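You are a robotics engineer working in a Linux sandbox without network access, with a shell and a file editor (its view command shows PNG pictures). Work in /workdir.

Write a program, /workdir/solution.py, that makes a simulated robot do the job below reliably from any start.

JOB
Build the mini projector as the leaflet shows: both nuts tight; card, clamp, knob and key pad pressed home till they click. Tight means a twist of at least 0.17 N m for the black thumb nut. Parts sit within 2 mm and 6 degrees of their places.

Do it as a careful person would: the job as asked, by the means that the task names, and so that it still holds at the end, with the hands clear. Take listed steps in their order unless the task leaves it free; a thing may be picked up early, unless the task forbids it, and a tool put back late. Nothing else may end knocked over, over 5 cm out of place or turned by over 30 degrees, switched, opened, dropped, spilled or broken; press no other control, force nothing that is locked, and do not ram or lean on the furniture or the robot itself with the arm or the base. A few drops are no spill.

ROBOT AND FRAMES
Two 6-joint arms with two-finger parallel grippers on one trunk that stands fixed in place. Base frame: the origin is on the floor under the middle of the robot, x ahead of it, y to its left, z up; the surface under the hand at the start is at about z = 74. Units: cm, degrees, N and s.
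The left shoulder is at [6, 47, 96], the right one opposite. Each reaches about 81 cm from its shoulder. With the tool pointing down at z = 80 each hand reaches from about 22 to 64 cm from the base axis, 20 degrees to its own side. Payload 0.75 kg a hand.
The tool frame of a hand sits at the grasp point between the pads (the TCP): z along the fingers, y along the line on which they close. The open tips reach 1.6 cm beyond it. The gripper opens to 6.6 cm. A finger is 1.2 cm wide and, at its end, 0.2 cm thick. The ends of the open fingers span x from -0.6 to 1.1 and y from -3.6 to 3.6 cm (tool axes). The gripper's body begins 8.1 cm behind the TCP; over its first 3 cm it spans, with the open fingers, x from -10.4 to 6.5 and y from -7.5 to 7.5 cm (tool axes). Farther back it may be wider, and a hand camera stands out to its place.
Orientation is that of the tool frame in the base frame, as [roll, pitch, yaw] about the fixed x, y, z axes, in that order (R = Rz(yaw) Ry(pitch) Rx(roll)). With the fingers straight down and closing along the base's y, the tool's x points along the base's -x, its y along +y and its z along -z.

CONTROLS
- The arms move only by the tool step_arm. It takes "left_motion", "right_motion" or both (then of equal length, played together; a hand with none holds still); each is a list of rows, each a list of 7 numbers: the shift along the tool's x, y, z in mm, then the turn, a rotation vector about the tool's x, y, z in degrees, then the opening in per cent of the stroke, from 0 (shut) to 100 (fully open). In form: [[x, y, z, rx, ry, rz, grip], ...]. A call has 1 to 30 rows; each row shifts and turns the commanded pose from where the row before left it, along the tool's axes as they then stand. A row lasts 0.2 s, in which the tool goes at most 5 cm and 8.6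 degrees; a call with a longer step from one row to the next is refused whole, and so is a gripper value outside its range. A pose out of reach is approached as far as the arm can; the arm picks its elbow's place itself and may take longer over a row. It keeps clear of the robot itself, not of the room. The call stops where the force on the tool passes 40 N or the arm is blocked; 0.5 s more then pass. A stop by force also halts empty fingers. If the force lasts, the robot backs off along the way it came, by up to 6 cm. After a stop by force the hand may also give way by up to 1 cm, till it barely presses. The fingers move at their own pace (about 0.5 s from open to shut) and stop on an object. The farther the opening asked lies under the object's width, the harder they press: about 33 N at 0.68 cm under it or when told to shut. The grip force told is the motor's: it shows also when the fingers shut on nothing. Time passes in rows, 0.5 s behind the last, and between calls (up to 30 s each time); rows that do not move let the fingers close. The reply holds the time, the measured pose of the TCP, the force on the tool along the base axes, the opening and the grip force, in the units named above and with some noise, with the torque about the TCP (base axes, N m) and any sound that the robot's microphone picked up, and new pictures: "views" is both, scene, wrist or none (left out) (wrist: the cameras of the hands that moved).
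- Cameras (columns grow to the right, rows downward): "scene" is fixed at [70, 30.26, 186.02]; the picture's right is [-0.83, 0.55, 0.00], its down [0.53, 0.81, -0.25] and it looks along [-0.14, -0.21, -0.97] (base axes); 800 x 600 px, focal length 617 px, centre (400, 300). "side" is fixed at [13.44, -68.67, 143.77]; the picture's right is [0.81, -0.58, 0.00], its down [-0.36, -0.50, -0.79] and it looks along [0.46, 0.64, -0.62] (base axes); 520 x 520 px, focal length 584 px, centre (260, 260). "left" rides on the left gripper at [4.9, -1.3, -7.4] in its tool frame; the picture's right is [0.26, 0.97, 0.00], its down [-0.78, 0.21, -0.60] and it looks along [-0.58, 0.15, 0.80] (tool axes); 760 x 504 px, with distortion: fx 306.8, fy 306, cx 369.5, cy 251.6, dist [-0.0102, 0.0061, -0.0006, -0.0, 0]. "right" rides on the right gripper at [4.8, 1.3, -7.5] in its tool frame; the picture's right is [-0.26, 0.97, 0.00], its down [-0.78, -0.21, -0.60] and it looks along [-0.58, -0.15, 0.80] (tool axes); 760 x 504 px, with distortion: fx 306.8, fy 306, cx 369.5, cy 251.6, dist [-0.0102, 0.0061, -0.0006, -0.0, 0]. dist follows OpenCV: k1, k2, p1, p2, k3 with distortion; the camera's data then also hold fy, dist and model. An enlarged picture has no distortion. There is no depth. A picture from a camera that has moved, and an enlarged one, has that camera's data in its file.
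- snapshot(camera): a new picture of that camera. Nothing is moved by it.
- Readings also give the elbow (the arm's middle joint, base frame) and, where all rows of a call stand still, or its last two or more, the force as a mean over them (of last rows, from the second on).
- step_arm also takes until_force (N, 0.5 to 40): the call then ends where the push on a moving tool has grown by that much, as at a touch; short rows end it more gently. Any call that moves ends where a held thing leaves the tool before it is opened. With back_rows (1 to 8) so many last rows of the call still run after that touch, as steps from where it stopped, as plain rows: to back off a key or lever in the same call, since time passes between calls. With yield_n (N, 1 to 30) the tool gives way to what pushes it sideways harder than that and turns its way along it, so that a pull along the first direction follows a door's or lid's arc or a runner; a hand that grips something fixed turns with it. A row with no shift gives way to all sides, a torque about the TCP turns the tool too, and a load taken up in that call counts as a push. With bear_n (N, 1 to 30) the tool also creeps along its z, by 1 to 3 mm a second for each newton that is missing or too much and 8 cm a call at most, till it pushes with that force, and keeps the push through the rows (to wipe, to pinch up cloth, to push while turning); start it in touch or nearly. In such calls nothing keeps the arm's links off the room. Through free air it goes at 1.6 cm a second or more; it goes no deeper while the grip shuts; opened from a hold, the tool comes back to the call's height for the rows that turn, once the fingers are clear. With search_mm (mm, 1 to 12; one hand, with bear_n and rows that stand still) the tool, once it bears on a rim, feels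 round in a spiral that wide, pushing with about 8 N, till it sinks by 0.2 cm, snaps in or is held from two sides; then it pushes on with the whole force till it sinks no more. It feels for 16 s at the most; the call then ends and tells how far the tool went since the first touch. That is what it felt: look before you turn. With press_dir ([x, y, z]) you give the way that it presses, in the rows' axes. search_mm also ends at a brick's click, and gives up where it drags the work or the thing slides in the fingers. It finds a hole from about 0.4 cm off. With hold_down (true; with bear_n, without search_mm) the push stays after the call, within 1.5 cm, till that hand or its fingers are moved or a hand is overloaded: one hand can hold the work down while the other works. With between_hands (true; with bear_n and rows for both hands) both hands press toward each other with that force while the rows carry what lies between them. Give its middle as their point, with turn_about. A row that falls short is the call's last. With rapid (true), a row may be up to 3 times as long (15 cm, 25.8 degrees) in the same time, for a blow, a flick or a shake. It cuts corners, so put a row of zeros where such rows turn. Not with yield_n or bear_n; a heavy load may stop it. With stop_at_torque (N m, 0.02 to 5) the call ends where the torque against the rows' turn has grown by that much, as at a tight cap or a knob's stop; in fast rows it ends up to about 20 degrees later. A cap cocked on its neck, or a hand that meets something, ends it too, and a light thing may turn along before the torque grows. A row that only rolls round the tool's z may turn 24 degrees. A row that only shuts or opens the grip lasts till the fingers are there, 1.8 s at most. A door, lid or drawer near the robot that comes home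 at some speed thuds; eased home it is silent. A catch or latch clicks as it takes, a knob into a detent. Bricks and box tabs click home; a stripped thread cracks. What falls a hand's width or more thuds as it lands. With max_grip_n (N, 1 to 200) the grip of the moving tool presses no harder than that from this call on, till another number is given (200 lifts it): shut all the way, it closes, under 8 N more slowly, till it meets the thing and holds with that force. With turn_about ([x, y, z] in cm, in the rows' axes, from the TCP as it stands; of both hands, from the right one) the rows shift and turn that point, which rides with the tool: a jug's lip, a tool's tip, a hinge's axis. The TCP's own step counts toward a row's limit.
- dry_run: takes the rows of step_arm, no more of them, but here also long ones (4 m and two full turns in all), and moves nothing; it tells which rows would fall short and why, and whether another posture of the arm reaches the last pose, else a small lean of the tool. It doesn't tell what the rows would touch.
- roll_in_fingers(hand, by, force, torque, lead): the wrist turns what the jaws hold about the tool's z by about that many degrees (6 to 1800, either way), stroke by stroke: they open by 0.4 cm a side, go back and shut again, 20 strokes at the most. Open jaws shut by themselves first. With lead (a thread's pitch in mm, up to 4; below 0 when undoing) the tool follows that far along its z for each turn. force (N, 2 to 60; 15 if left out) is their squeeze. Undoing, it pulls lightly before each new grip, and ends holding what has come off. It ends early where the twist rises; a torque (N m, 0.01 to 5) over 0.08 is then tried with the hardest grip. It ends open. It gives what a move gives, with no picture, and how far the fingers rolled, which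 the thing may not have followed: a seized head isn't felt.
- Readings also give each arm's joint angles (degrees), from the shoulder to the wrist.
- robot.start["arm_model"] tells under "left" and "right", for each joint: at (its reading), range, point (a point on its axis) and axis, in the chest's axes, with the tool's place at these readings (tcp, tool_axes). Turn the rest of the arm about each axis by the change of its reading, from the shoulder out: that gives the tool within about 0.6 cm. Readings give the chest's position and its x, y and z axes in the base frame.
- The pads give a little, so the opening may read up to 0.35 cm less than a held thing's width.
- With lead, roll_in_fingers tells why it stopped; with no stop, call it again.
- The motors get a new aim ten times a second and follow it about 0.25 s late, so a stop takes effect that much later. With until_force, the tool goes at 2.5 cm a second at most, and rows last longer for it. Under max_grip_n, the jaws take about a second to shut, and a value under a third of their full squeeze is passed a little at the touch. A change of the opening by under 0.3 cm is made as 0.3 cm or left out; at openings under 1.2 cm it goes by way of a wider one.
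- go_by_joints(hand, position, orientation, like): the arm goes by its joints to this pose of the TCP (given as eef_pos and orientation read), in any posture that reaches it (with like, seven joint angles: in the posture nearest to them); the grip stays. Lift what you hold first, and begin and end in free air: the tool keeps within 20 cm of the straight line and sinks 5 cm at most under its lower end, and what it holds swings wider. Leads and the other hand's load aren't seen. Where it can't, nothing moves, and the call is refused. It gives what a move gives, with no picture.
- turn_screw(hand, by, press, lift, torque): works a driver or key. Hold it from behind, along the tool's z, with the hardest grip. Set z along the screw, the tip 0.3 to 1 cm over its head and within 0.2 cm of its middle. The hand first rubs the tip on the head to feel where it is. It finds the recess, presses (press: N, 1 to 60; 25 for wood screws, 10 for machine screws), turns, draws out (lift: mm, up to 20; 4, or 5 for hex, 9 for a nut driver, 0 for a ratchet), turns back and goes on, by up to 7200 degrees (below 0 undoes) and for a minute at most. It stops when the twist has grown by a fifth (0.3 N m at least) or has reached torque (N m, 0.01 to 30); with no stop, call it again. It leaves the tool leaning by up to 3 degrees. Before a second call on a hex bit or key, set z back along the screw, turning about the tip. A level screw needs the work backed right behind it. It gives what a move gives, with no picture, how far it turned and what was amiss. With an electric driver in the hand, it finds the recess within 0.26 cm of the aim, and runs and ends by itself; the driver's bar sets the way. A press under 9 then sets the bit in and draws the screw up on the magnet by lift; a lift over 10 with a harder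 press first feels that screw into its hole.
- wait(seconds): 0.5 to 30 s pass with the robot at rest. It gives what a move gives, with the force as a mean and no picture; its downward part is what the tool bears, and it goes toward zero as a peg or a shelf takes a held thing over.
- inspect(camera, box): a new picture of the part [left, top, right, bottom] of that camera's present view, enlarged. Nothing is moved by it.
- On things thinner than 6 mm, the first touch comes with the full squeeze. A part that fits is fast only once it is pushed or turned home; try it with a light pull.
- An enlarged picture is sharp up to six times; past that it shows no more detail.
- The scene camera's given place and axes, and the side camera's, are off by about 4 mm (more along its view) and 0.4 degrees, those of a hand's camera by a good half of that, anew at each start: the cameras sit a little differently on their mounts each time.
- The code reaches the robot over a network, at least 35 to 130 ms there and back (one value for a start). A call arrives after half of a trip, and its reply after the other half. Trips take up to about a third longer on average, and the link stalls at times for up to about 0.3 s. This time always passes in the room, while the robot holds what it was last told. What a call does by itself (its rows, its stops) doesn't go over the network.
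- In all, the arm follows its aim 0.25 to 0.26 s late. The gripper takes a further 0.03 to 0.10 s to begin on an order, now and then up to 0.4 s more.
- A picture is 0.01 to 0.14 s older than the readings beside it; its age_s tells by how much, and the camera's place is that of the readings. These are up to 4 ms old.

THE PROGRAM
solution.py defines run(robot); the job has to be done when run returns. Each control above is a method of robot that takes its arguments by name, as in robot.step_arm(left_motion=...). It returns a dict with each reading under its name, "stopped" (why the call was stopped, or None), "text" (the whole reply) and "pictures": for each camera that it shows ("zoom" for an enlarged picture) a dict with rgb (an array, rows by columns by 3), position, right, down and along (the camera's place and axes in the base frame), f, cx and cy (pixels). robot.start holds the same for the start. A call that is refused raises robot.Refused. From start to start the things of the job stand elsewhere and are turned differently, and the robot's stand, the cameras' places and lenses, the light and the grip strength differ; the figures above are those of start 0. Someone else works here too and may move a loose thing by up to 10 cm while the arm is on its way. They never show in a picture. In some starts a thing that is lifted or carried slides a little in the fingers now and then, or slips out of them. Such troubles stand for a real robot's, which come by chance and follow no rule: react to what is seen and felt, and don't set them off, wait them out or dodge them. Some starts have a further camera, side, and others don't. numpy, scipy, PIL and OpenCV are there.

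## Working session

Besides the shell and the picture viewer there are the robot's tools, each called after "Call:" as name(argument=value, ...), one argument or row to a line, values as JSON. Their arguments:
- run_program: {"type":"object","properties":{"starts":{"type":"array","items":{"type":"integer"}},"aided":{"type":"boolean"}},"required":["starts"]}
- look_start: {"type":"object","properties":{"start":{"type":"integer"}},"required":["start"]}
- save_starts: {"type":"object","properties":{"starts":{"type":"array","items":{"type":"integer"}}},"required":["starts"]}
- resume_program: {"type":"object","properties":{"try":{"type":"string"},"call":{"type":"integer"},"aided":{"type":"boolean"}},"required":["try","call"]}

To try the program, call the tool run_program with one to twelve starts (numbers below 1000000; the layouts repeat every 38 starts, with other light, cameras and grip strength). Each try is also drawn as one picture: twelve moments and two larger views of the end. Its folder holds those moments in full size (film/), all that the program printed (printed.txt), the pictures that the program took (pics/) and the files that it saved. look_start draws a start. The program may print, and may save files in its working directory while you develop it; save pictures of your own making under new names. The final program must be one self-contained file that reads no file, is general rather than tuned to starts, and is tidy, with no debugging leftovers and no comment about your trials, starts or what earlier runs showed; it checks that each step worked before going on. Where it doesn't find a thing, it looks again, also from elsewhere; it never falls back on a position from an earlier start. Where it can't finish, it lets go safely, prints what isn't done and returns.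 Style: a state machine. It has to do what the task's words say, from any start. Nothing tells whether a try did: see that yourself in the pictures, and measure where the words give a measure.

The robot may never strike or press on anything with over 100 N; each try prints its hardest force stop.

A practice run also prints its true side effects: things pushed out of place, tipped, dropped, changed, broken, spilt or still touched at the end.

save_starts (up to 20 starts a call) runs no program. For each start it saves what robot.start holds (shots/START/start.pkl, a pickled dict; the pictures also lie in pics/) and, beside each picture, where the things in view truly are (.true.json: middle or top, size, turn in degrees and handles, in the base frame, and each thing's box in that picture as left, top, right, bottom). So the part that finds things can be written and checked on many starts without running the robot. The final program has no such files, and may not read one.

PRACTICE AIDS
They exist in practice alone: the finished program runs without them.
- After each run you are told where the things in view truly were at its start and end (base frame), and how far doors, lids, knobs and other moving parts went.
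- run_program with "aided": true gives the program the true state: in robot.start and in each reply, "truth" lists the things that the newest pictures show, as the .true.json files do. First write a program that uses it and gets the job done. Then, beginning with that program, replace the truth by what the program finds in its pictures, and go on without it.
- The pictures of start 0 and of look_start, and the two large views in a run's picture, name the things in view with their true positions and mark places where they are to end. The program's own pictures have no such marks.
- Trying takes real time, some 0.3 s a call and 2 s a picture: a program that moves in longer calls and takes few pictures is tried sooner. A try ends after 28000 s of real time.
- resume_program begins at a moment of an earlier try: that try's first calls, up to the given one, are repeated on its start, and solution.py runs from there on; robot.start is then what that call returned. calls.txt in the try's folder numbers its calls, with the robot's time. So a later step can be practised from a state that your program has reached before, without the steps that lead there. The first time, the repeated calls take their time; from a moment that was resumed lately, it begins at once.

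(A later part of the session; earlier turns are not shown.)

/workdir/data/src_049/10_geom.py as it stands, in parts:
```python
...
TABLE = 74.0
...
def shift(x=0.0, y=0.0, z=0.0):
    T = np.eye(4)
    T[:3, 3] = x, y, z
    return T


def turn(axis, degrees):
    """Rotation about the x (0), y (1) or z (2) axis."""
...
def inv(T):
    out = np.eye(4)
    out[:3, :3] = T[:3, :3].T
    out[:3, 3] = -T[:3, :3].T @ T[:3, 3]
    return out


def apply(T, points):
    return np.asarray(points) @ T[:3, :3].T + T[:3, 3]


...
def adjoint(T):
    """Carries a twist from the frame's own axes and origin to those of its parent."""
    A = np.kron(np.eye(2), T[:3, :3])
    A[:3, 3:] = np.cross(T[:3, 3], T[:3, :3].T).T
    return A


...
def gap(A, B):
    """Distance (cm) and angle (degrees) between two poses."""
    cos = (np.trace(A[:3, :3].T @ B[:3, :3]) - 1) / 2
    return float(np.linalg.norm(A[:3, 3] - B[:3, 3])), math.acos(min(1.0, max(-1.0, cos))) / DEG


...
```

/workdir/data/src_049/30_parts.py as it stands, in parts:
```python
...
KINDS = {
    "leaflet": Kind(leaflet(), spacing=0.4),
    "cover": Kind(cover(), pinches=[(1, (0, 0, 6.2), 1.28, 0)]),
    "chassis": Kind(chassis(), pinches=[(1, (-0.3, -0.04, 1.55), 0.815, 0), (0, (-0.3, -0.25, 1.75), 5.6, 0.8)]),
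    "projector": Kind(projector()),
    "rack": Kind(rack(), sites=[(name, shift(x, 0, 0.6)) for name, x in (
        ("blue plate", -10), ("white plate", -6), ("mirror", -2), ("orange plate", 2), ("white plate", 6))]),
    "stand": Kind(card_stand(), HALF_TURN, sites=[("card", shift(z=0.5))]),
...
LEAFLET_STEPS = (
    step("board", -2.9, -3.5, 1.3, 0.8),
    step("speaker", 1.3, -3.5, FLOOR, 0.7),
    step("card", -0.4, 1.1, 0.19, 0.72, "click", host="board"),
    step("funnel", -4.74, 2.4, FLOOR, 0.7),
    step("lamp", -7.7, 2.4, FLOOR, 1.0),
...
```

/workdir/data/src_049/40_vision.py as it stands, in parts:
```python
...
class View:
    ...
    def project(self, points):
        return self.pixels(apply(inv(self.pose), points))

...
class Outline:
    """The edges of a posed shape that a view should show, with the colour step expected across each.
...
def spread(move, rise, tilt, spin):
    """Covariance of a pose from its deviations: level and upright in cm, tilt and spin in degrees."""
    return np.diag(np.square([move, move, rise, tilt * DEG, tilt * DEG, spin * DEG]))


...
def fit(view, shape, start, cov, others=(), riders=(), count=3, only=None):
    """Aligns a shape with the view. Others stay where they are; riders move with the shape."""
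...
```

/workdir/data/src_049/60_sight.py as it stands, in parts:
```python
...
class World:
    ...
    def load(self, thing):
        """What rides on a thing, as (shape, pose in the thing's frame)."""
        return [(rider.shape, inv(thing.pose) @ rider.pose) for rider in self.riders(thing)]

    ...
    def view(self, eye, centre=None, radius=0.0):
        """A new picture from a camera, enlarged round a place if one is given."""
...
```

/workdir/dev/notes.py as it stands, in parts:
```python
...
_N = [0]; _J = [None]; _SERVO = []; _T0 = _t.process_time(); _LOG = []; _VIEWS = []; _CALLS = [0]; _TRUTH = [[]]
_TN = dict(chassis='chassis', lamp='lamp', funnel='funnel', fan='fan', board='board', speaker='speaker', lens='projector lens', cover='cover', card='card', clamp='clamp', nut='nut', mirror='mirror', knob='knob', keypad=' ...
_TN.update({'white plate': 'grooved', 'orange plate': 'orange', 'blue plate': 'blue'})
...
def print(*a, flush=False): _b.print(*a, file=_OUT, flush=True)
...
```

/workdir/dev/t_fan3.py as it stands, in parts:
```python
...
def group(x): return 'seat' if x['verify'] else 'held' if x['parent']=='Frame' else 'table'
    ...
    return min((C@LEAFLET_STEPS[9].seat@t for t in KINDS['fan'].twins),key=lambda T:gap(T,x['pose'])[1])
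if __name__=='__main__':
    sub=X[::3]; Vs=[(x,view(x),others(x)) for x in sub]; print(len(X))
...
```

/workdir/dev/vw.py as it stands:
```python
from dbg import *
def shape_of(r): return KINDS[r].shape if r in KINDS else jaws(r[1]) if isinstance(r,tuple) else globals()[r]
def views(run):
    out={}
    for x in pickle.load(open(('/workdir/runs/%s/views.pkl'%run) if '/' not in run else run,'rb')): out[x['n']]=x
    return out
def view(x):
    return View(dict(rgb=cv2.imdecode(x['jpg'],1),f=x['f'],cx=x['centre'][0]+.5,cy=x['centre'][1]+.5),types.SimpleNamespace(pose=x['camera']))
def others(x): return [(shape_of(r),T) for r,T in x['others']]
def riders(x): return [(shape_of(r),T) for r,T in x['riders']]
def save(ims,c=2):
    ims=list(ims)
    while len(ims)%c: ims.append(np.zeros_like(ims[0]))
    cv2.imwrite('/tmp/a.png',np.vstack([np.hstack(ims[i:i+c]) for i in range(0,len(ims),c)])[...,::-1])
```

```bash
cd /workdir/dev; cat sheet.py | head -20; python sheet.py 050_start220:114,116,118,120,122,124,126; grep -n "def fan" -A 12 ../src/30_parts.py; grep -n "def chassis" -A 40 ../src/30_parts.py
```

```text
import sys,cv2,numpy as np
ims=[cv2.resize(cv2.imread('/workdir/runs/%s/o%03d.jpg'%(a.split(':')[0],int(n))),(456,302)) for a in sys.argv[1:] for n in a.split(':')[1].split(',')]
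while len(ims)%3: ims.append(ims[0]*0)
cv2.imwrite('/tmp/s.png',np.vstack([np.hstack(ims[i:i+3]) for i in range(0,len(ims),3)]))
99:def fan():
100-    black, upright = (52, 52, 52), shift(z=2) @ turn(1, 90)
101-    return [tile(0.6, 2.0, 4.0, 0.3, black), disc(1.87, (-0.605, 0.605), (29, 29, 29), sides=28).moved(upright),
102-            disc(0.82, (-0.61, 0.61), black, sides=16).moved(upright)]
103-
104-
105-def lens():
106-    black, glass = (62, 62, 64), (85, 80, 150)
107-    rings = ((1.465, (-1.81, 3.1), black, False), (1.79, (0.37, 0.81), (175, 140, 50), False), (1.775, (0.36, 0.82), black, False),
108-             (1.76, (-3.1, -1.81), black, False), (1.2, (3.1, 3.11), glass, True), (1.25, (-3.11, -3.1), glass, True))
109-    return [disc(r, span, colour, sides=36, ghost=ghost).moved(shift(z=1.75) @ turn(0, -90)) for r, span, colour, ghost in rings]
110-
111-
41:def chassis():
42-    solids = [box(9.1, 5.8, (0, FLOOR), (71, 71, 73))]
43-    for T in (np.eye(4), turn(2, 180)):
44-        solids += [box(9.5, (5.82, 6.2), (0, RIM), GREY).moved(T), box((9.12, 9.5), 5.82, (0, RIM), GREY).moved(T)]
45-    for x, y, half_x, half_y, top in ((-7.7, 2.4, 1.035, 2.535, 1.8), (-4.74, 2.4, 1.335, 2.535, 1.5),
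46-                                      (3.7, -2.1, 0.335, 0.635, 1.7), (7.9, -2.1, 0.335, 0.635, 1.7),
47-                                      (1.3, -3.5, 1.135, 1.535, 1.5), (-6.6, -3.3, 0.635, 2.035, 2.0)):
48-        solids += pocket(shift(x, y), half_x, half_y, 0.275, (FLOOR, top), LEAD, GREY)
49-    solids += plate_guides(shift(-0.3, 2.4), (-2.1, -0.7, 0.7, 2.1), 2.535)
50-    solids += plate_guides(shift(5.8, 2.4) @ turn(2, 45), (0,), 2.835)
51-    for y in (-3.475, -4.715):
52-        solids += saddle(shift(5.8, y), (FLOOR, 1.9, 3.4), GREY)
53-    for x, y in ((-4.8, -4.9), (-1.0, -2.6)):
54-        solids += [disc(0.45, (FLOOR, 1.3), GREY, x, y, 16), lathe([(0.2, 1.3), (0.2, 1.95), (0.11, 2.1)], GREY, x, y, 10)]
55-    solids += [disc(0.3, (FLOOR, 1.3), GREY, x, y, 14) for x, y in ((-4.8, -2.1), (-1.0, -4.9))]
56-    return solids + posts()
57-
58-
59-def lamp():
60-    metal = (165, 168, 175)
61-    solids = [box(1, 2.5, (0, 0.35), metal), box((0.52, 0.9), 2.49, (0.35, 4.4), metal),
62-              box((0.52, 0.9), 1.19, (4.4, 4.41), YELLOW), box((0.9, 0.95), 1.0, (1.33, 3.33), WHITE),
63-              box((0.9, 0.98), 0.6, (1.73, 2.93), YELLOW), box((-0.85, 0.52), 2.38, (0.35, 3.6), (55, 57, 62), True)]
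64-    return solids + [box((-1, 0.52), 0.1, (0.35, 4.4), metal).moved(shift(0, 0.597 * i)) for i in range(-4, 5)]
65-
66-
67-def funnel():
68-    horn = [(x, s * y, 2.35 + t * z) for x, y, z in ((0.81, 2.22, 1.79), (-1.3, 0.91, 0.92)) for s in (1, -1) for t in (1, -1)]
69-    return [box(1.3, 2.5, (0, 0.27), DARK), box((0.81, 1.28), 2.48, (0.27, 4.4), DARK), Solid(horn, (190, 195, 200)),
70-            box((1.28, 1.29), 2.02, (0.63, 4.07), WHITE)]
71-
72-
73-def board():
74-    solids = [box(2.4, 1.9, (0, 0.19), (40, 105, 55)), box(1.0, (-1.5, 0.1), (0.19, 1.97), (190, 190, 192))]
75-    solids += pocket(shift(-0.4, 1.1), 1.125, 0.325, 0.26, (0.19, 0.905), LEAD, (200, 195, 175))
76-    chips = (((-2.05, -1.35), (-0.7, 0.1)), ((1.3, 2.1), (-1.3, -0.5)), ((1.4, 2.0), (-0.16, 0.08)))
77-    return solids + [box(x, y, (0.19, 0.27), DARK) for x, y in chips]
78-
79-
80-def speaker():
81-    return [box(1.1, 1.5, (0, 2.11), DARK), disc(0.965, (2.11, 2.2), (195, 195, 190), sides=24)]
```

View /tmp/s.png

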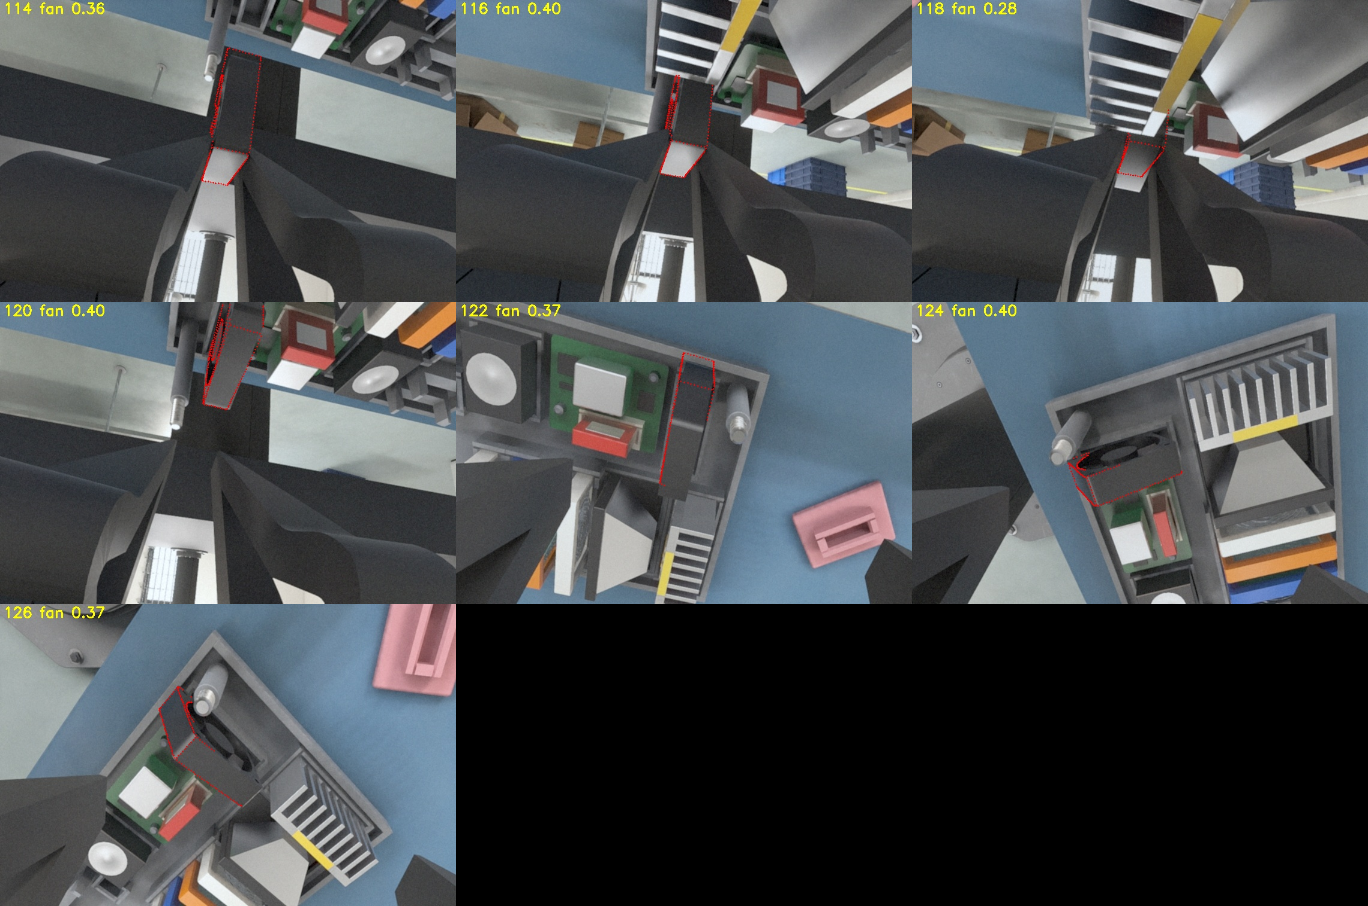

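```bash
cd /workdir/dev; export OMP_NUM_THREADS=1 OPENBLAS_NUM_THREADS=1; grep -n "def measure(" -A 32 ../src/60_sight.py; grep -n "def pinched" -A 14 ../src/60_sight.py; grep -n "^SNUG\|^NARROW\|^WIDE" ../src/*.py; grep -n "^def overlay" -A 12 dbg.py; python - <<'E'
from vw import *
V=views('050_start220'); ims=[]
for n in (114,116):
    x=V[n]; v=view(x); im=cv2.imdecode(x['jpg'],1); im=(255*(im/255.)**.55).astype(np.uint8)
    for P in (x['pose'],x['fit']):
        o=im.copy(); e=Outline(v,KINDS['fan'].shape,P,others(x),300)
        o=cv2.resize(o,None,fx=2,fy=2)
        for u in e.uv: cv2.circle(o,(int(2*u[0]+1),int(2*u[1]+1)),1,(255,0,0),-1)
        c=v.project(apply(x['fit'],KINDS['fan'].shape.centre)).astype(int)*2
        ims.append(o[c[1]-300:c[1]+300,c[0]-170:c[0]+170])
save(ims,4)
E
```

```text
149:    def measure(self, view, thing, slacks, least=0.27, lead=1.18):
150-        """Fits a known thing in a view, allowing in turn for each slack (cm, degrees). A slacker fit is believed
151-        only if it is better by this lead. True if the thing was seen."""
152-        others, riders, tried, least = self.occluders(view, thing), self.load(thing), [], min(least, thing.least)
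153-        for move, spin in slacks:
154-            free = spread(move, move, spin, spin) if thing.parent else spread(move, 0.05, 0.3, spin)
155-            if thing.held:
156-                pivot = adjoint(shift(*-thing.centre) @ thing.parent.pose @ shift(*PINCH))
157-                free = pivot @ np.diag(np.square([move, move / 3, move, spin * DEG / 3, spin * DEG, spin * DEG / 3])) @ pivot.T
158-            prior = 1.5 * self.doubt(view.camera, thing, thing.shape) + free
159-            found = fit(view, thing.shape, thing.pose, prior, others, riders)
160-            tried.append(Fit(thing.pose) if thing.held and not self.pinched(thing, found.pose) else found)
161-            if tried[-1].merit > least + 0.15:
162-                break
163-        found = max(tried, key=lambda f: f.merit / lead ** min(tried.index(f), 1.3))
164-        note("measure", thing, view, found)
165-        if found.merit > least:
166-            self.absorb(view.camera, thing, thing.shape, found)
167-        return found.merit > least
168-
169-    def turned_round(self, view, thing):
170-        """Whether a thing on the table fits the view better after a quarter or half turn."""
171-        others, prior, poses = self.occluders(view, thing), spread(0.25, 0.05, 0.5, 3), [thing.pose]
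172-        for angle in (180,) if thing.kind.large else (90, 180, 270):
173-            pose = shift(*thing.centre) @ turn(2, angle) @ shift(*-thing.centre) @ thing.pose
174-            if not any(thing.kind.alike(pose @ guise, other, 0.1) for other in poses for guise in thing.kind.guises):
175-                poses.append(pose)
176-        fits = [fit(view, thing.shape, pose, prior, others) for pose in poses] if len(poses) > 1 else [Fit(thing.pose)]
177-        best = max(fits, key=lambda found: found.merit)
178-        note("turns", thing.name, np.array([found.merit for found in fits]))
179-        if best.merit > fits[0].merit + 0.03:
180-            self.enter(thing, view.camera, best)
181-        return best.merit > fits[0].merit + 0.03
143:    def pinched(self, thing, pose):
144-        """Whether both fingers would touch a held thing at this pose."""
145-        arm = self.arms[thing.parent.parent.hand]
146-        pads = [[(TIP_MIDDLE + x, side * arm.opening / 2, TIP - z) for x in (-0.25, 0, 0.25) for z in (0, 0.5, 1)] for side in (1, -1)]
147-        return all(thing.shape.distance(apply(inv(pose) @ arm.pose, pad), 1.0) < 0.3 for pad in pads)
148-
149-    def measure(self, view, thing, slacks, least=0.27, lead=1.18):
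150-        """Fits a known thing in a view, allowing in turn for each slack (cm, degrees). A slacker fit is believed
151-        only if it is better by this lead. True if the thing was seen."""
152-        others, riders, tried, least = self.occluders(view, thing), self.load(thing), [], min(least, thing.least)
153-        for move, spin in slacks:
154-            free = spread(move, move, spin, spin) if thing.parent else spread(move, 0.05, 0.3, spin)
155-            if thing.held:
156-                pivot = adjoint(shift(*-thing.centre) @ thing.parent.pose @ shift(*PINCH))
157-                free = pivot @ np.diag(np.square([move, move / 3, move, spin * DEG / 3, spin * DEG, spin * DEG / 3])) @ pivot.T
../src/60_sight.py:8:SNUG, NARROW, WIDE = ((0.05, 0.5),), ((0.05, 0.5), (0.5, 6)), ((0.15, 1.5), (0.9, 12))
19:def overlay(v,shape,pose,others=(),im=None,col=(255,0,0),limit=3000):
20-    im=gam(v.rgb) if im is None else im
21-    o=Outline(v,shape,pose,list(others),limit)
22-    for u in o.uv: cv2.circle(im,(int(round(u[0])),int(round(u[1]))),0,col,-1) if limit>1000 else cv2.circle(im,(int(round(u[0])),int(round(u[1]))),1,col,-1)
23-    return im
24-def cropv(im,v,P,r,n=330):
25-    u,w=v.project(P); s=v.f*r/np.linalg.norm(P-v.pose[:3,3])
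26-    return cv2.warpAffine(im,np.array([[2*s/n,0,u-s],[0,2*s/n,w-s]]),(n,n),flags=cv2.WARP_INVERSE_MAP|cv2.INTER_LINEAR)
27-def tpose(t): return shift(t['centre'][0],t['centre'][1],t['foot_top_z'][0] if 'foot_top_z' in t else 74)@turn(2,t['yaw'])
28-import types
29-def V(p,pose=None): return View(p,types.SimpleNamespace(pose=camera_pose(p) if pose is None else pose))
```

View /tmp/a.png

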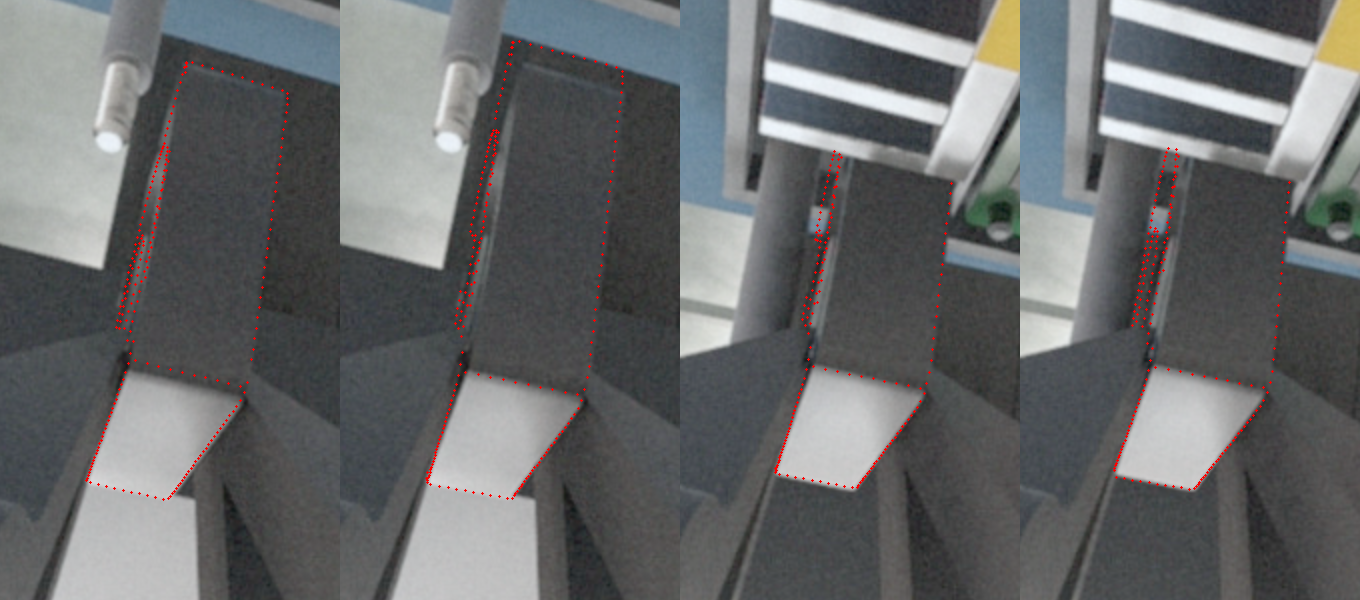

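```bash
cd /workdir/dev; sed -n 128,165p ../src/46_hunt.py; grep -n "def glimpse" -B1 -A 42 ../src/60_sight.py; sed -n 98,125p notes.py; python - <<'E'
import re,glob,collections
C=collections.Counter(); out=[]
for f in sorted(glob.glob('/workdir/runs/0[345]*_start*/log.txt')):
    run=f.split('/')[-2]
    if int(run[:3])<33: continue
    seq=[]
    for l in open(f):
        m=re.match(r'   VERIFY #(\d+) (.*?) snug ([\d.]+) loose ([\d.]+)',l)
        if m: seq.append((int(m.group(1)),m.group(2),float(m.group(3)),float(m.group(4))))
        elif seq and (l.startswith('   SEATED') or l.startswith('verify:')):
            res='OFF' if 'OFF' in l else 'ok' if 'SEATED' in l else 'rej'
            if seq[0][1]!='nut': C[res,len(seq)]+=1
            if seq[0][1]!='nut' and (len(seq)>2 and res!='rej' or res=='OFF'): out.append('%s #%d %s %s %s'%(run,seq[0][0],seq[0][1],res,' '.join('%.2f/%.2f'%s[2:] for s in seq)))
            seq=[]
print(sorted(C.items())); print('\n'.join(out))
E
```

```text
    With nothing near enough to prop it up, it lies flat on the table."""
    shape, eye, found = kind.shape, view.pose[:3, 3], []
    for pose in sightings(view, kind, others, centre, reach, count):
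        pose = landed(shape, pose, eye, others)
        propped = clearance(shape, pose, others, 0.5) < 0.5
        if not propped:
            pose = landed(shape, kind.levelled(pose), eye, [])
        ray = np.r_[unit(apply(pose, shape.centre) - eye), 0, 0, 0]
        depth = (0.3 if propped else 0.03) * np.outer(ray, ray)
        tried = fit(view, shape, pose, spread(0.2, 0.2, 8 if propped else 1, 8) + depth, others, count=1)
        if tried.merit > 0.1:
            tried.cov = tried.cov + depth
            found.append((rating(view, shape, tried, others), tried))
    return distinct(kind, found)


def distinct(kind, rated):
    """The (rating, fit) pairs that do not look like a better one, the best first."""
    kept = []
    for value, found in sorted(rated, key=lambda pair: -pair[0]):
        if value > 0 and not any(kind.alike(found.pose @ guise, other.pose, 0.4) for _, other in kept for guise in kind.guises):
            kept.append((value, found))
    return kept


def cross_check(looks, shape, found):
    """A fit improved in each of several looks (view, other things) in turn, and its rating in them all."""
    ratings = []
    for view, others in looks * 2:
        tried = fit(view, shape, found.pose, 1.5 * found.cov + spread(0.1, 0.1, 1, 2), others, count=2)
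        found = found if tried.cov is None else tried
        ratings.append(rating(view, shape, found, others) if found is tried else 0.0)
    return np.mean(ratings[len(looks):]), found


def in_sight(view, others, shape, pose):
    """Whether a fair part of a shape shows past the other things."""
    return len(Outline(view, shape, pose, others, 3000).uv) > 0.35 * len(Outline(view, shape, pose, [], 3000).uv)
340-
341:    def glimpse(self, view, thing):
342-        """A frozen view and what it shows besides this thing, once the other things in it have been measured."""
343-        for other in self.things:
344-            if other.found and not other.parent and other is not thing and other.name != "leaflet":
345-                if view.inside(view.project(apply(other.pose, other.shape.wire))).mean() > (0.25 if other.kind.large else 0.9):
346-                    self.measure(view, other, NARROW)
347-        return view.frozen(), self.occluders(view, thing)
348-
349-    def put(self, thing, found):
350-        """Notes that a fallen part lies as this fit has it: flat on the table, or else on what props it up."""
351-        pose = max((found.pose @ guise for guise in thing.kind.guises), key=lambda T: T[2, 2])
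352-        if gap(thing.kind.levelled(pose), pose)[1] < 8 and apply(pose, thing.shape.vertices)[:, 2].min() < TABLE + 0.35:
353-            self.lay(thing, pose)
354-            thing.fade(0.0, spread(0.2, 0.05, 1, 3))
355-        else:
356-            props = [(clearance(thing.shape, pose, [(t.shape, t.pose)] + [(s, t.pose @ T) for s, T in self.load(t)]), k)
357-                     for k, t in enumerate(self.things) if t.found and not t.parent and t is not thing and (t.kind.large or t.kind.sites)]
358-            room, k = min(props, default=(1.0, 0))
359-            thing.attach(self.things[k] if room < 0.6 else None, pose, spread(0.15, 0.15, 3, 3))
360-        thing.found, thing.least = True, max(0.14, 0.7 * found.merit)
361-
362-    def rummage(self, eye, thing):
363-        """Looks for a fallen part where it last was, at every odd patch on the cloth, and on the holders and large things."""
364-        whole, best = self.view(eye), (0.13, None)
365-        places = [(whole.on_plane(uv, TABLE + 1), radius + 2) for uv, radius in self.blobs(whole, 0.8) if radius < 6 + thing.shape.radius]
366-        places += [(t.centre, t.shape.radius + 1) for t in self.things if t.found and t.name != "leaflet" and (t.kind.large or t.kind.sites)]
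367-        places.sort(key=lambda entry: np.linalg.norm(entry[0] - thing.centre) - entry[1])
368-        for place, reach in [(np.r_[thing.centre[:2], TABLE + 2], 7)] + places[:12]:
369-            if best[0] < 0.3 and whole.inside(whole.project(place)) and apply(inv(whole.pose), place)[2] > 10:
370-                view, others = self.glimpse(self.view(eye, place, reach + thing.shape.radius), thing)
371-                rated = [pair for pair in suspects(view, thing.kind, others, place, reach) if self.credible(view, thing, pair[1].pose)]
372-                note("rivals", thing, view, rated)
373-                best = max([best] + rated, key=lambda pair: pair[0])
374-        if best[1]:
375-            self.put(thing, best[1])
376-
377-    def reconsider(self, looks, thing, rivals):
378-        """Rates in all looks the ways in which a part may lie, as (rating, fit): the earlier rivals and those that
379-        the last look suggests. The best is believed."""
380-        view, others = looks[-1]
381-        rivals = rivals[:5] + suspects(view, thing.kind, others, thing.centre, 4.5)[:4]
382-        rivals = distinct(thing.kind, [cross_check(looks, thing.shape, found) for _, found in rivals])
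383-        rivals = [pair for pair in rivals if pair[0] > 0.13 and self.credible(view, thing, pair[1].pose)]
    elif kind == 'descend': print('   DOWN h %.2f of %.2f xy%s F%s %s' % (a[1], a[2], _f(a[3][:2] * 10, 1), _f(a[0].arm.force, 0), 'RIM' if a[1] > a[2] - 0.25 else ''))
    elif kind == 'rock': print('   ROCK%d h %.2f -> %.2f xy%s F%s %s' % (a[1], a[2], a[0].height(), _f(a[0].arm.miss(a[0].goal(), a[0].thing.local[:3, 3])[:2] * 10, 1), _f(a[0].arm.force, 0), 'CLICK' if 'snap' in a[0].arm.heard else ''))
    elif kind == 'audit':
        print('   audit %s %d of %d' % (a[0].name, a[1], a[2]))
    elif kind == 'stroke': x = a[0].arm; print('   stroke %.2f twist %.2f z %.2f q6 %.0f open %.2f f %s F%s' % (a[1], x.twist, x.pose[2, 3], x.joints.read[5], x.opening, x.reply[x.hand + '_gripper_force'], _f(x.force, 0)), _f(apply(inv(x.pose) @ a[0].host.pose, a[0].step.seat[:3, 3])), (a[2] or '')[30:70])
    elif kind == 'press': print('   press %d h %.2f F%s %s' % (a[1], a[2], _f(a[0].arm.force, 0), 'CLICK' if 'snap' in a[0].arm.heard else ''))
    elif kind == 'verify':
        t, v, snug, loose, e, bare = a; n = _shot('%s %.2f' % (t.name, loose.merit), v, t.shape, loose.pose); _keep(n, t, v, loose)
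        print('   VERIFY #%d %s snug %.2f loose %.2f %s %s' % (n, t.name, snug.merit, loose.merit, _f(e[:3] * 10, 1), _f(e[3:] / DEG, 1)), 'bare %.2f' % bare)
    elif kind == 'seated':
        t = a[0].thing; c = [x for x in _TRUTH[0] if 'chassis' in x['name']]; tr = _true(t)
        if c and tr is not None:
            C = shift(*c[0]['centre'][:2], TABLE) @ turn(2, c[0]['yaw']); e = apply(inv(C), tr) - apply(inv(a[0].chassis.pose), t.centre)
            print('   SEATED %s %s%s' % (t.name, _f(e * 10, 1), ' OFF' if np.abs(e).max() > 0.2 else ''))
    elif kind != 'guess': print('   ' + kind, *[_f(x) if isinstance(x, np.ndarray) else '%.2f' % x if isinstance(x, float) else x for x in a])
def run(robot):
    proxy = _Proxy(robot)
    try:
        if _opt('RESUME'):
            job, proxy.start, _CALLS[0] = _load('/workdir/runs/' + _opt('RESUME'), proxy)
            for v in proxy.start['pictures'].values(): v['rgb'] = np.zeros(v['shape'], np.uint8)
            for t in job.world.things: t.__dict__.setdefault('sought', False); t.__dict__.setdefault('doubtful', False); t.__dict__.setdefault('lost', not t.found); t.__dict__.setdefault('least', 1.0)
            job.__dict__.setdefault('turned', None); job.world.__dict__.setdefault('phantoms', [])
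            job.survey = lambda: (job.__dict__.pop('survey'), job.choose)[1]; job.survey.__name__ = 'resumed'
        else: job = Job(proxy)
        if _opt('ONLY'): job.steps = [s for s in job.steps if s.name in _opt('ONLY')]
        if _opt('HOOK'): _opt('HOOK')(job)
        job.run()
[(('OFF', 1), 4), (('OFF', 4), 4), (('ok', 1), 918), (('ok', 2), 37), (('ok', 3), 8), (('ok', 4), 6), (('rej', 1), 1), (('rej', 2), 15), (('rej', 3), 5), (('rej', 4), 7)]
033_start13 #128 fan ok 0.50/0.57 0.55/0.59 0.44/0.51
033_start33 #125 fan ok 0.38/0.58 0.33/0.47 0.35/0.47 0.37/0.42
035_start18 #237 white plate OFF 0.62/0.67
035_start2 #135 white plate OFF 0.05/0.41 0.02/0.23 0.25/0.40 0.14/0.44
035_start9 #187 blue plate OFF 0.14/0.38 0.22/0.43 0.13/0.51 0.26/0.47
038_start14 #193 fan ok 0.36/0.55 0.30/0.41 0.32/0.38
038_start31 #119 blue plate ok 0.44/0.51 0.57/0.63 0.56/0.57
038_start4 #153 white plate ok 0.63/0.76 0.70/0.76 0.61/0.48
040_start76 #111 blue plate ok 0.44/0.55 0.53/0.64 0.45/0.53 0.53/0.41
040_start80 #91 white plate OFF 0.53/0.68 0.58/0.65 0.57/0.78 0.50/0.62
040_start80 #133 fan OFF 0.33/0.37
040_start81 #122 fan ok 0.42/0.58 0.21/0.33 0.33/0.35
040_start85 #94 white plate ok 0.53/0.61 0.64/0.71 0.42/0.75 0.48/0.41
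042_start100 #112 white plate ok 0.65/0.74 0.53/0.68 0.67/0.69
042_start95 #116 fan ok 0.43/0.50 0.42/0.46 0.40/0.50 0.41/0.36
042_start96 #118 fan ok 0.37/0.46 0.40/0.48 0.29/0.37 0.31/0.29
044_start101 #119 fan OFF 0.32/0.36
044_start103 #121 fan ok 0.30/0.47 0.29/0.46 0.46/0.46
044_start110 #124 fan OFF 0.41/0.18
050_start220 #120 fan OFF 0.30/0.40 0.27/0.37 0.24/0.40 0.25/0.37
050_start222 #117 fan ok 0.34/0.63 0.41/0.45 0.39/0.44
050_start223 #94 white plate ok 0.60/0.69 0.63/0.72 0.66/0.75 0.55/0.51
```

```bash
cd /workdir/dev; export OMP_NUM_THREADS=1 OPENBLAS_NUM_THREADS=1; cat > t_seat.py <<'E'
# multi-view seat checks from the logs: mean snug merit against the best stray carried through all views
from vw import *
import re,glob,sys,os
def seqs():
    for f in sorted(glob.glob('/workdir/runs/0[345]*_start*/log.txt')):
        run=f.split('/')[-2]
        if int(run[:3])<33 or not os.path.exists(f.replace('log.txt','views.pkl')): continue
        seq=[]; tr=''
        for l in open(f):
            m=re.match(r'   VERIFY #(\d+) (.*?) snug ([\d.]+) loose ([\d.]+)',l)
            if m: seq.append((int(m.group(1)),m.group(2)))
            elif seq and (l.startswith('   SEATED') or l.startswith('verify:')):
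                res='OFF' if 'OFF' in l else 'ok' if 'SEATED' in l else 'rej'
                if len(seq)>1 and seq[0][1] not in('nut','knob','keypad','card'): yield run,seq[0][1],[n for n,_ in seq],res
                seq=[]
TN={'mirror':'mirror','fan':'fan','blue plate':'blue','orange plate':'orange','speaker':'speaker','white plate':'grooved','lens':'projector lens','cover':'cover','board':'board','funnel':'funnel','lamp':'lamp','clamp':'clamp'}
if __name__=='__main__':
  out=[]
  for k,(run,name,ns,res) in enumerate(seqs()):
    V=views(run); xs=[V[n] for n in ns if n in V]
    if len(xs)<2 or not any(r=='chassis' for r,_ in xs[0]['others']): continue
    out.append((run,name,res,xs))
  pickle.dump(out,open('/workdir/data/seatseqs.pkl','wb')); print(len(out))
E
python t_seat.py; cat > t_seat2.py <<'E'
from t_seat import *
def host_of(x): return [T for r,T in x['others'] if r=='chassis'][0]
def tight(look,kind,local,free,count=None):
    v,oth,H,rid=look; pose=H@local
    lever=adjoint(shift(*apply(H,KINDS['chassis'].shape.centre)-apply(pose,kind.shape.centre)))
    return fit(v,kind.shape,pose,lever@spread(.035,.035,.25,.2)@lever.T+free,oth,rid)
for k,(run,name,res,xs) in enumerate(pickle.load(open('/workdir/data/seatseqs.pkl','rb'))):
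    if k%2!=int(sys.argv[1]): continue
    kind=KINDS[name]; sh=kind.shape; looks=[(view(x),others(x),host_of(x),riders(x)) for x in xs]
    loc=inv(looks[0][2])@xs[0]['pose']
    seat=min((s.seat@tw for s in LEAFLET_STEPS if s.name==name for tw in kind.twins),key=lambda T:gap(T,loc)[0]+gap(T,loc)[1]/20)
    t=xs[-1]['truth'] or []; c=[a for a in t if 'chassis' in a['name']]; me=[a for a in t if TN[name] in a['name']]; e='?'
    if c and me:
        C=shift(*c[0]['centre'][:2],TABLE)@turn(2,c[0]['yaw']); a=min(me,key=lambda a:np.linalg.norm(apply(inv(C),a['centre'])-apply(seat,sh.centre)))
        e='%.1f t%d'%(np.linalg.norm(apply(inv(C),a['centre'])-apply(seat,sh.centre)),a['tilt'])
    sn=[];ls=[]
    for L in looks:
        P=L[2]@seat; foot=adjoint(shift(*-apply(P,sh.centre))@P)
        play=spread(0.04,0.03,0.8,0.8)+foot@spread(0,0,0 if kind.large else 1.5,0)@foot.T
        sn.append(tight(L,kind,seat,play).merit); ls.append(tight(L,kind,seat,spread(.3,.5,8,8)))
    rv=[]
    for L,lo in zip(looks,ls):
        if lo.cov is None: continue
        local,cov=inv(L[2])@lo.pose,lo.cov; ms=[]
        for M in looks*2:
            f=tight(M,kind,local,1.5*cov+spread(.05,.05,1,1))
            if f.cov is not None: local,cov=inv(M[2])@f.pose,f.cov
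        ms=[tight(M,kind,local,spread(.04,.03,.8,.8)).merit for M in looks]
        d=min(np.linalg.norm(apply(local@tw,kind.marks)-apply(seat,kind.marks),axis=1).mean() for tw in kind.twins)
        rv.append((np.mean(ms),d,apply(local,sh.centre)[2]-apply(seat,sh.centre)[2]))
    far=[r for r in rv if r[1]>.17 and r[2]>-.12]
    print('%-3s %-8s %-12s %-12s n%d snug %.2f'%(res,e,run[:3]+run[9:],name,len(looks),np.mean(sn)),'stray %.2f (%+.2f) d %.2f'%(max(far)[0],max(far)[0]-np.mean(sn),max(far)[1]) if far else '-',flush=True)
E
(python t_seat2.py 0 > /tmp/o0 & python t_seat2.py 1 > /tmp/o1; wait); cat /tmp/o0 /tmp/o1 | sort -k2,2 | awk '!( $1=="ok" && $NF=="-")' ; grep -c " -$" /tmp/o0 /tmp/o1
```

```text
82
ok  0.0 t0   03313        fan          n3 snug 0.50 stray 0.39 (-0.11) d 0.68
ok  0.0 t0   03329        fan          n2 snug 0.42 stray 0.43 (+0.00) d 0.28
ok  0.0 t0   0384         white plate  n3 snug 0.66 stray 0.68 (+0.02) d 0.25
ok  0.0 t0   04076        blue plate   n4 snug 0.49 stray 0.50 (+0.01) d 0.23
ok  0.0 t0   04078        speaker      n2 snug 0.53 stray 0.34 (-0.19) d 1.11
ok  0.0 t0   04082        blue plate   n2 snug 0.46 stray 0.40 (-0.06) d 0.39
ok  0.0 t0   04083        speaker      n2 snug 0.45 stray 0.38 (-0.07) d 0.59
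ok  0.0 t0   04086        blue plate   n2 snug 0.49 stray 0.46 (-0.03) d 0.73
ok  0.0 t0   04087        fan          n2 snug 0.40 stray 0.54 (+0.14) d 0.89
ok  0.0 t0   04289        mirror       n2 snug 0.55 stray 0.57 (+0.02) d 0.28
ok  0.0 t0   044103       speaker      n2 snug 0.50 stray 0.54 (+0.04) d 0.34
ok  0.0 t0   044104       blue plate   n2 snug 0.50 stray 0.51 (+0.01) d 0.29
ok  0.0 t0   04847        blue plate   n2 snug 0.50 stray 0.40 (-0.10) d 0.98
ok  0.1 t0   03323        fan          n2 snug 0.45 stray 0.45 (-0.00) d 0.29
ok  0.1 t0   03333        fan          n4 snug 0.44 stray 0.38 (-0.07) d 0.17
ok  0.1 t0   03334        speaker      n2 snug 0.51 stray 0.41 (-0.10) d 0.80
ok  0.1 t0   03823        fan          n2 snug 0.41 stray 0.41 (-0.00) d 0.24
ok  0.1 t0   03823        speaker      n2 snug 0.50 stray 0.52 (+0.02) d 0.35
ok  0.1 t0   03831        blue plate   n3 snug 0.52 stray 0.46 (-0.06) d 0.66
ok  0.1 t0   0387         fan          n2 snug 0.47 stray 0.48 (+0.01) d 0.24
ok  0.1 t0   04081        fan          n3 snug 0.37 stray 0.38 (+0.01) d 0.23
ok  0.1 t0   04082        white plate  n2 snug 0.59 stray 0.70 (+0.11) d 1.26
ok  0.1 t0   04083        blue plate   n2 snug 0.42 stray 0.53 (+0.10) d 0.43
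ok  0.1 t0   04085        white plate  n4 snug 0.53 stray 0.56 (+0.03) d 0.39
ok  0.1 t0   042100       speaker      n2 snug 0.52 stray 0.34 (-0.18) d 1.03
ok  0.1 t0   042100       white plate  n3 snug 0.62 stray 0.68 (+0.06) d 0.25
ok  0.1 t0   04290        fan          n2 snug 0.39 stray 0.36 (-0.03) d 0.38
ok  0.1 t0   04291        fan          n2 snug 0.42 stray 0.29 (-0.13) d 1.38
ok  0.1 t0   04293        fan          n2 snug 0.38 stray 0.34 (-0.04) d 0.40
ok  0.1 t0   04296        blue plate   n2 snug 0.45 stray 0.48 (+0.02) d 0.47
ok  0.1 t0   04296        fan          n4 snug 0.40 stray 0.31 (-0.09) d 0.56
ok  0.1 t0   044108       fan          n2 snug 0.40 stray 0.49 (+0.08) d 0.33
ok  0.1 t0   050214       speaker      n2 snug 0.50 stray 0.44 (-0.06) d 0.23
ok  0.1 t0   050217       speaker      n2 snug 0.49 stray 0.52 (+0.03) d 0.42
ok  0.1 t0   050218       blue plate   n2 snug 0.47 stray 0.48 (+0.01) d 0.21
ok  0.1 t0   050222       fan          n3 snug 0.40 stray 0.44 (+0.05) d 0.36
ok  0.1 t0   050223       white plate  n4 snug 0.62 stray 0.65 (+0.03) d 0.36
ok  0.1 t0   050224       speaker      n2 snug 0.53 stray 0.56 (+0.03) d 0.26
ok  0.1 t180 0388         blue plate   n2 snug 0.54 stray 0.38 (-0.16) d 1.11
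rej 0.1 t0   0382         clamp        n3 snug 0.49 stray 0.54 (+0.04) d 0.20
rej 0.1 t0   04083        white plate  n3 snug 0.65 stray 0.69 (+0.04) d 0.24
OFF 0.2 t4   04080        white plate  n4 snug 0.61 stray 0.68 (+0.07) d 0.44
rej 0.2 t2   03514        cover        n2 snug 0.53 stray 0.60 (+0.07) d 0.25
rej 0.2 t25  03329        lens         n3 snug 0.37 stray 0.50 (+0.13) d 0.47
rej 0.2 t47  03823        lens         n3 snug 0.21 stray 0.48 (+0.27) d 0.46
rej 0.3 t180 03518        white plate  n2 snug 0.67 stray 0.77 (+0.11) d 0.41
rej 0.4 t6   04083        lens         n2 snug 0.38 stray 0.49 (+0.11) d 0.33
rej 0.5 t7   04293        lens         n2 snug 0.43 stray 0.54 (+0.11) d 0.36
OFF 0.6 t22  050220       fan          n4 snug 0.28 stray 0.39 (+0.11) d 0.75
rej 0.6 t3   0359         cover        n2 snug 0.31 stray 0.63 (+0.32) d 0.53
rej 0.6 t3   0359         cover        n2 snug 0.33 stray 0.63 (+0.30) d 0.62
rej 0.6 t3   0359         cover        n2 snug 0.41 stray 0.64 (+0.23) d 0.46
rej 0.7 t4   0359         cover        n2 snug 0.27 stray 0.61 (+0.34) d 0.59
rej 0.7 t4   0359         cover        n2 snug 0.27 stray 0.61 (+0.34) d 0.62
rej 0.7 t4   0359         cover        n2 snug 0.30 stray 0.63 (+0.33) d 0.62
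rej 0.7 t4   0359         cover        n2 snug 0.31 stray 0.63 (+0.31) d 0.60
rej 0.7 t4   0359         cover        n2 snug 0.32 stray 0.65 (+0.33) d 0.55
rej 0.7 t7   04083        lens         n3 snug 0.16 stray 0.46 (+0.31) d 0.59
rej 0.7 t9   03330        lens         n2 snug 0.33 stray 0.46 (+0.13) d 0.60
rej 0.8 t4   04081        cover        n2 snug 0.21 stray 0.60 (+0.39) d 0.79
rej 0.8 t4   050216       cover        n2 snug 0.34 stray 0.62 (+0.28) d 0.77
rej 1.1 t113 03514        funnel       n4 snug 0.10 stray 0.10 (+0.00) d 0.35
OFF 1.3 t46  0352         white plate  n4 snug 0.15 stray 0.40 (+0.25) d 1.18
OFF 1.4 t23  0359         blue plate   n4 snug 0.21 stray 0.53 (+0.32) d 1.61
rej 2.0 t60  0352         lens         n4 snug 0.05 stray 0.06 (+0.01) d 0.84
rej 2.2 t25  04083        lens         n4 snug 0.07 stray 0.07 (-0.00) d 0.65
rej 2.5 t98  03521        orange plate n4 snug 0.03 stray 0.05 (+0.02) d 1.51
rej 2.7 t89  03521        funnel       n4 snug 0.14 stray 0.14 (+0.01) d 0.66
rej 5.4 t104 03518        orange plate n4 snug 0.04 stray 0.04 (-0.00) d 1.42
rej ?        03521        lamp         n4 snug 0.06 stray 0.08 (+0.02) d 0.95
/tmp/o0:8
/tmp/o1:4
```

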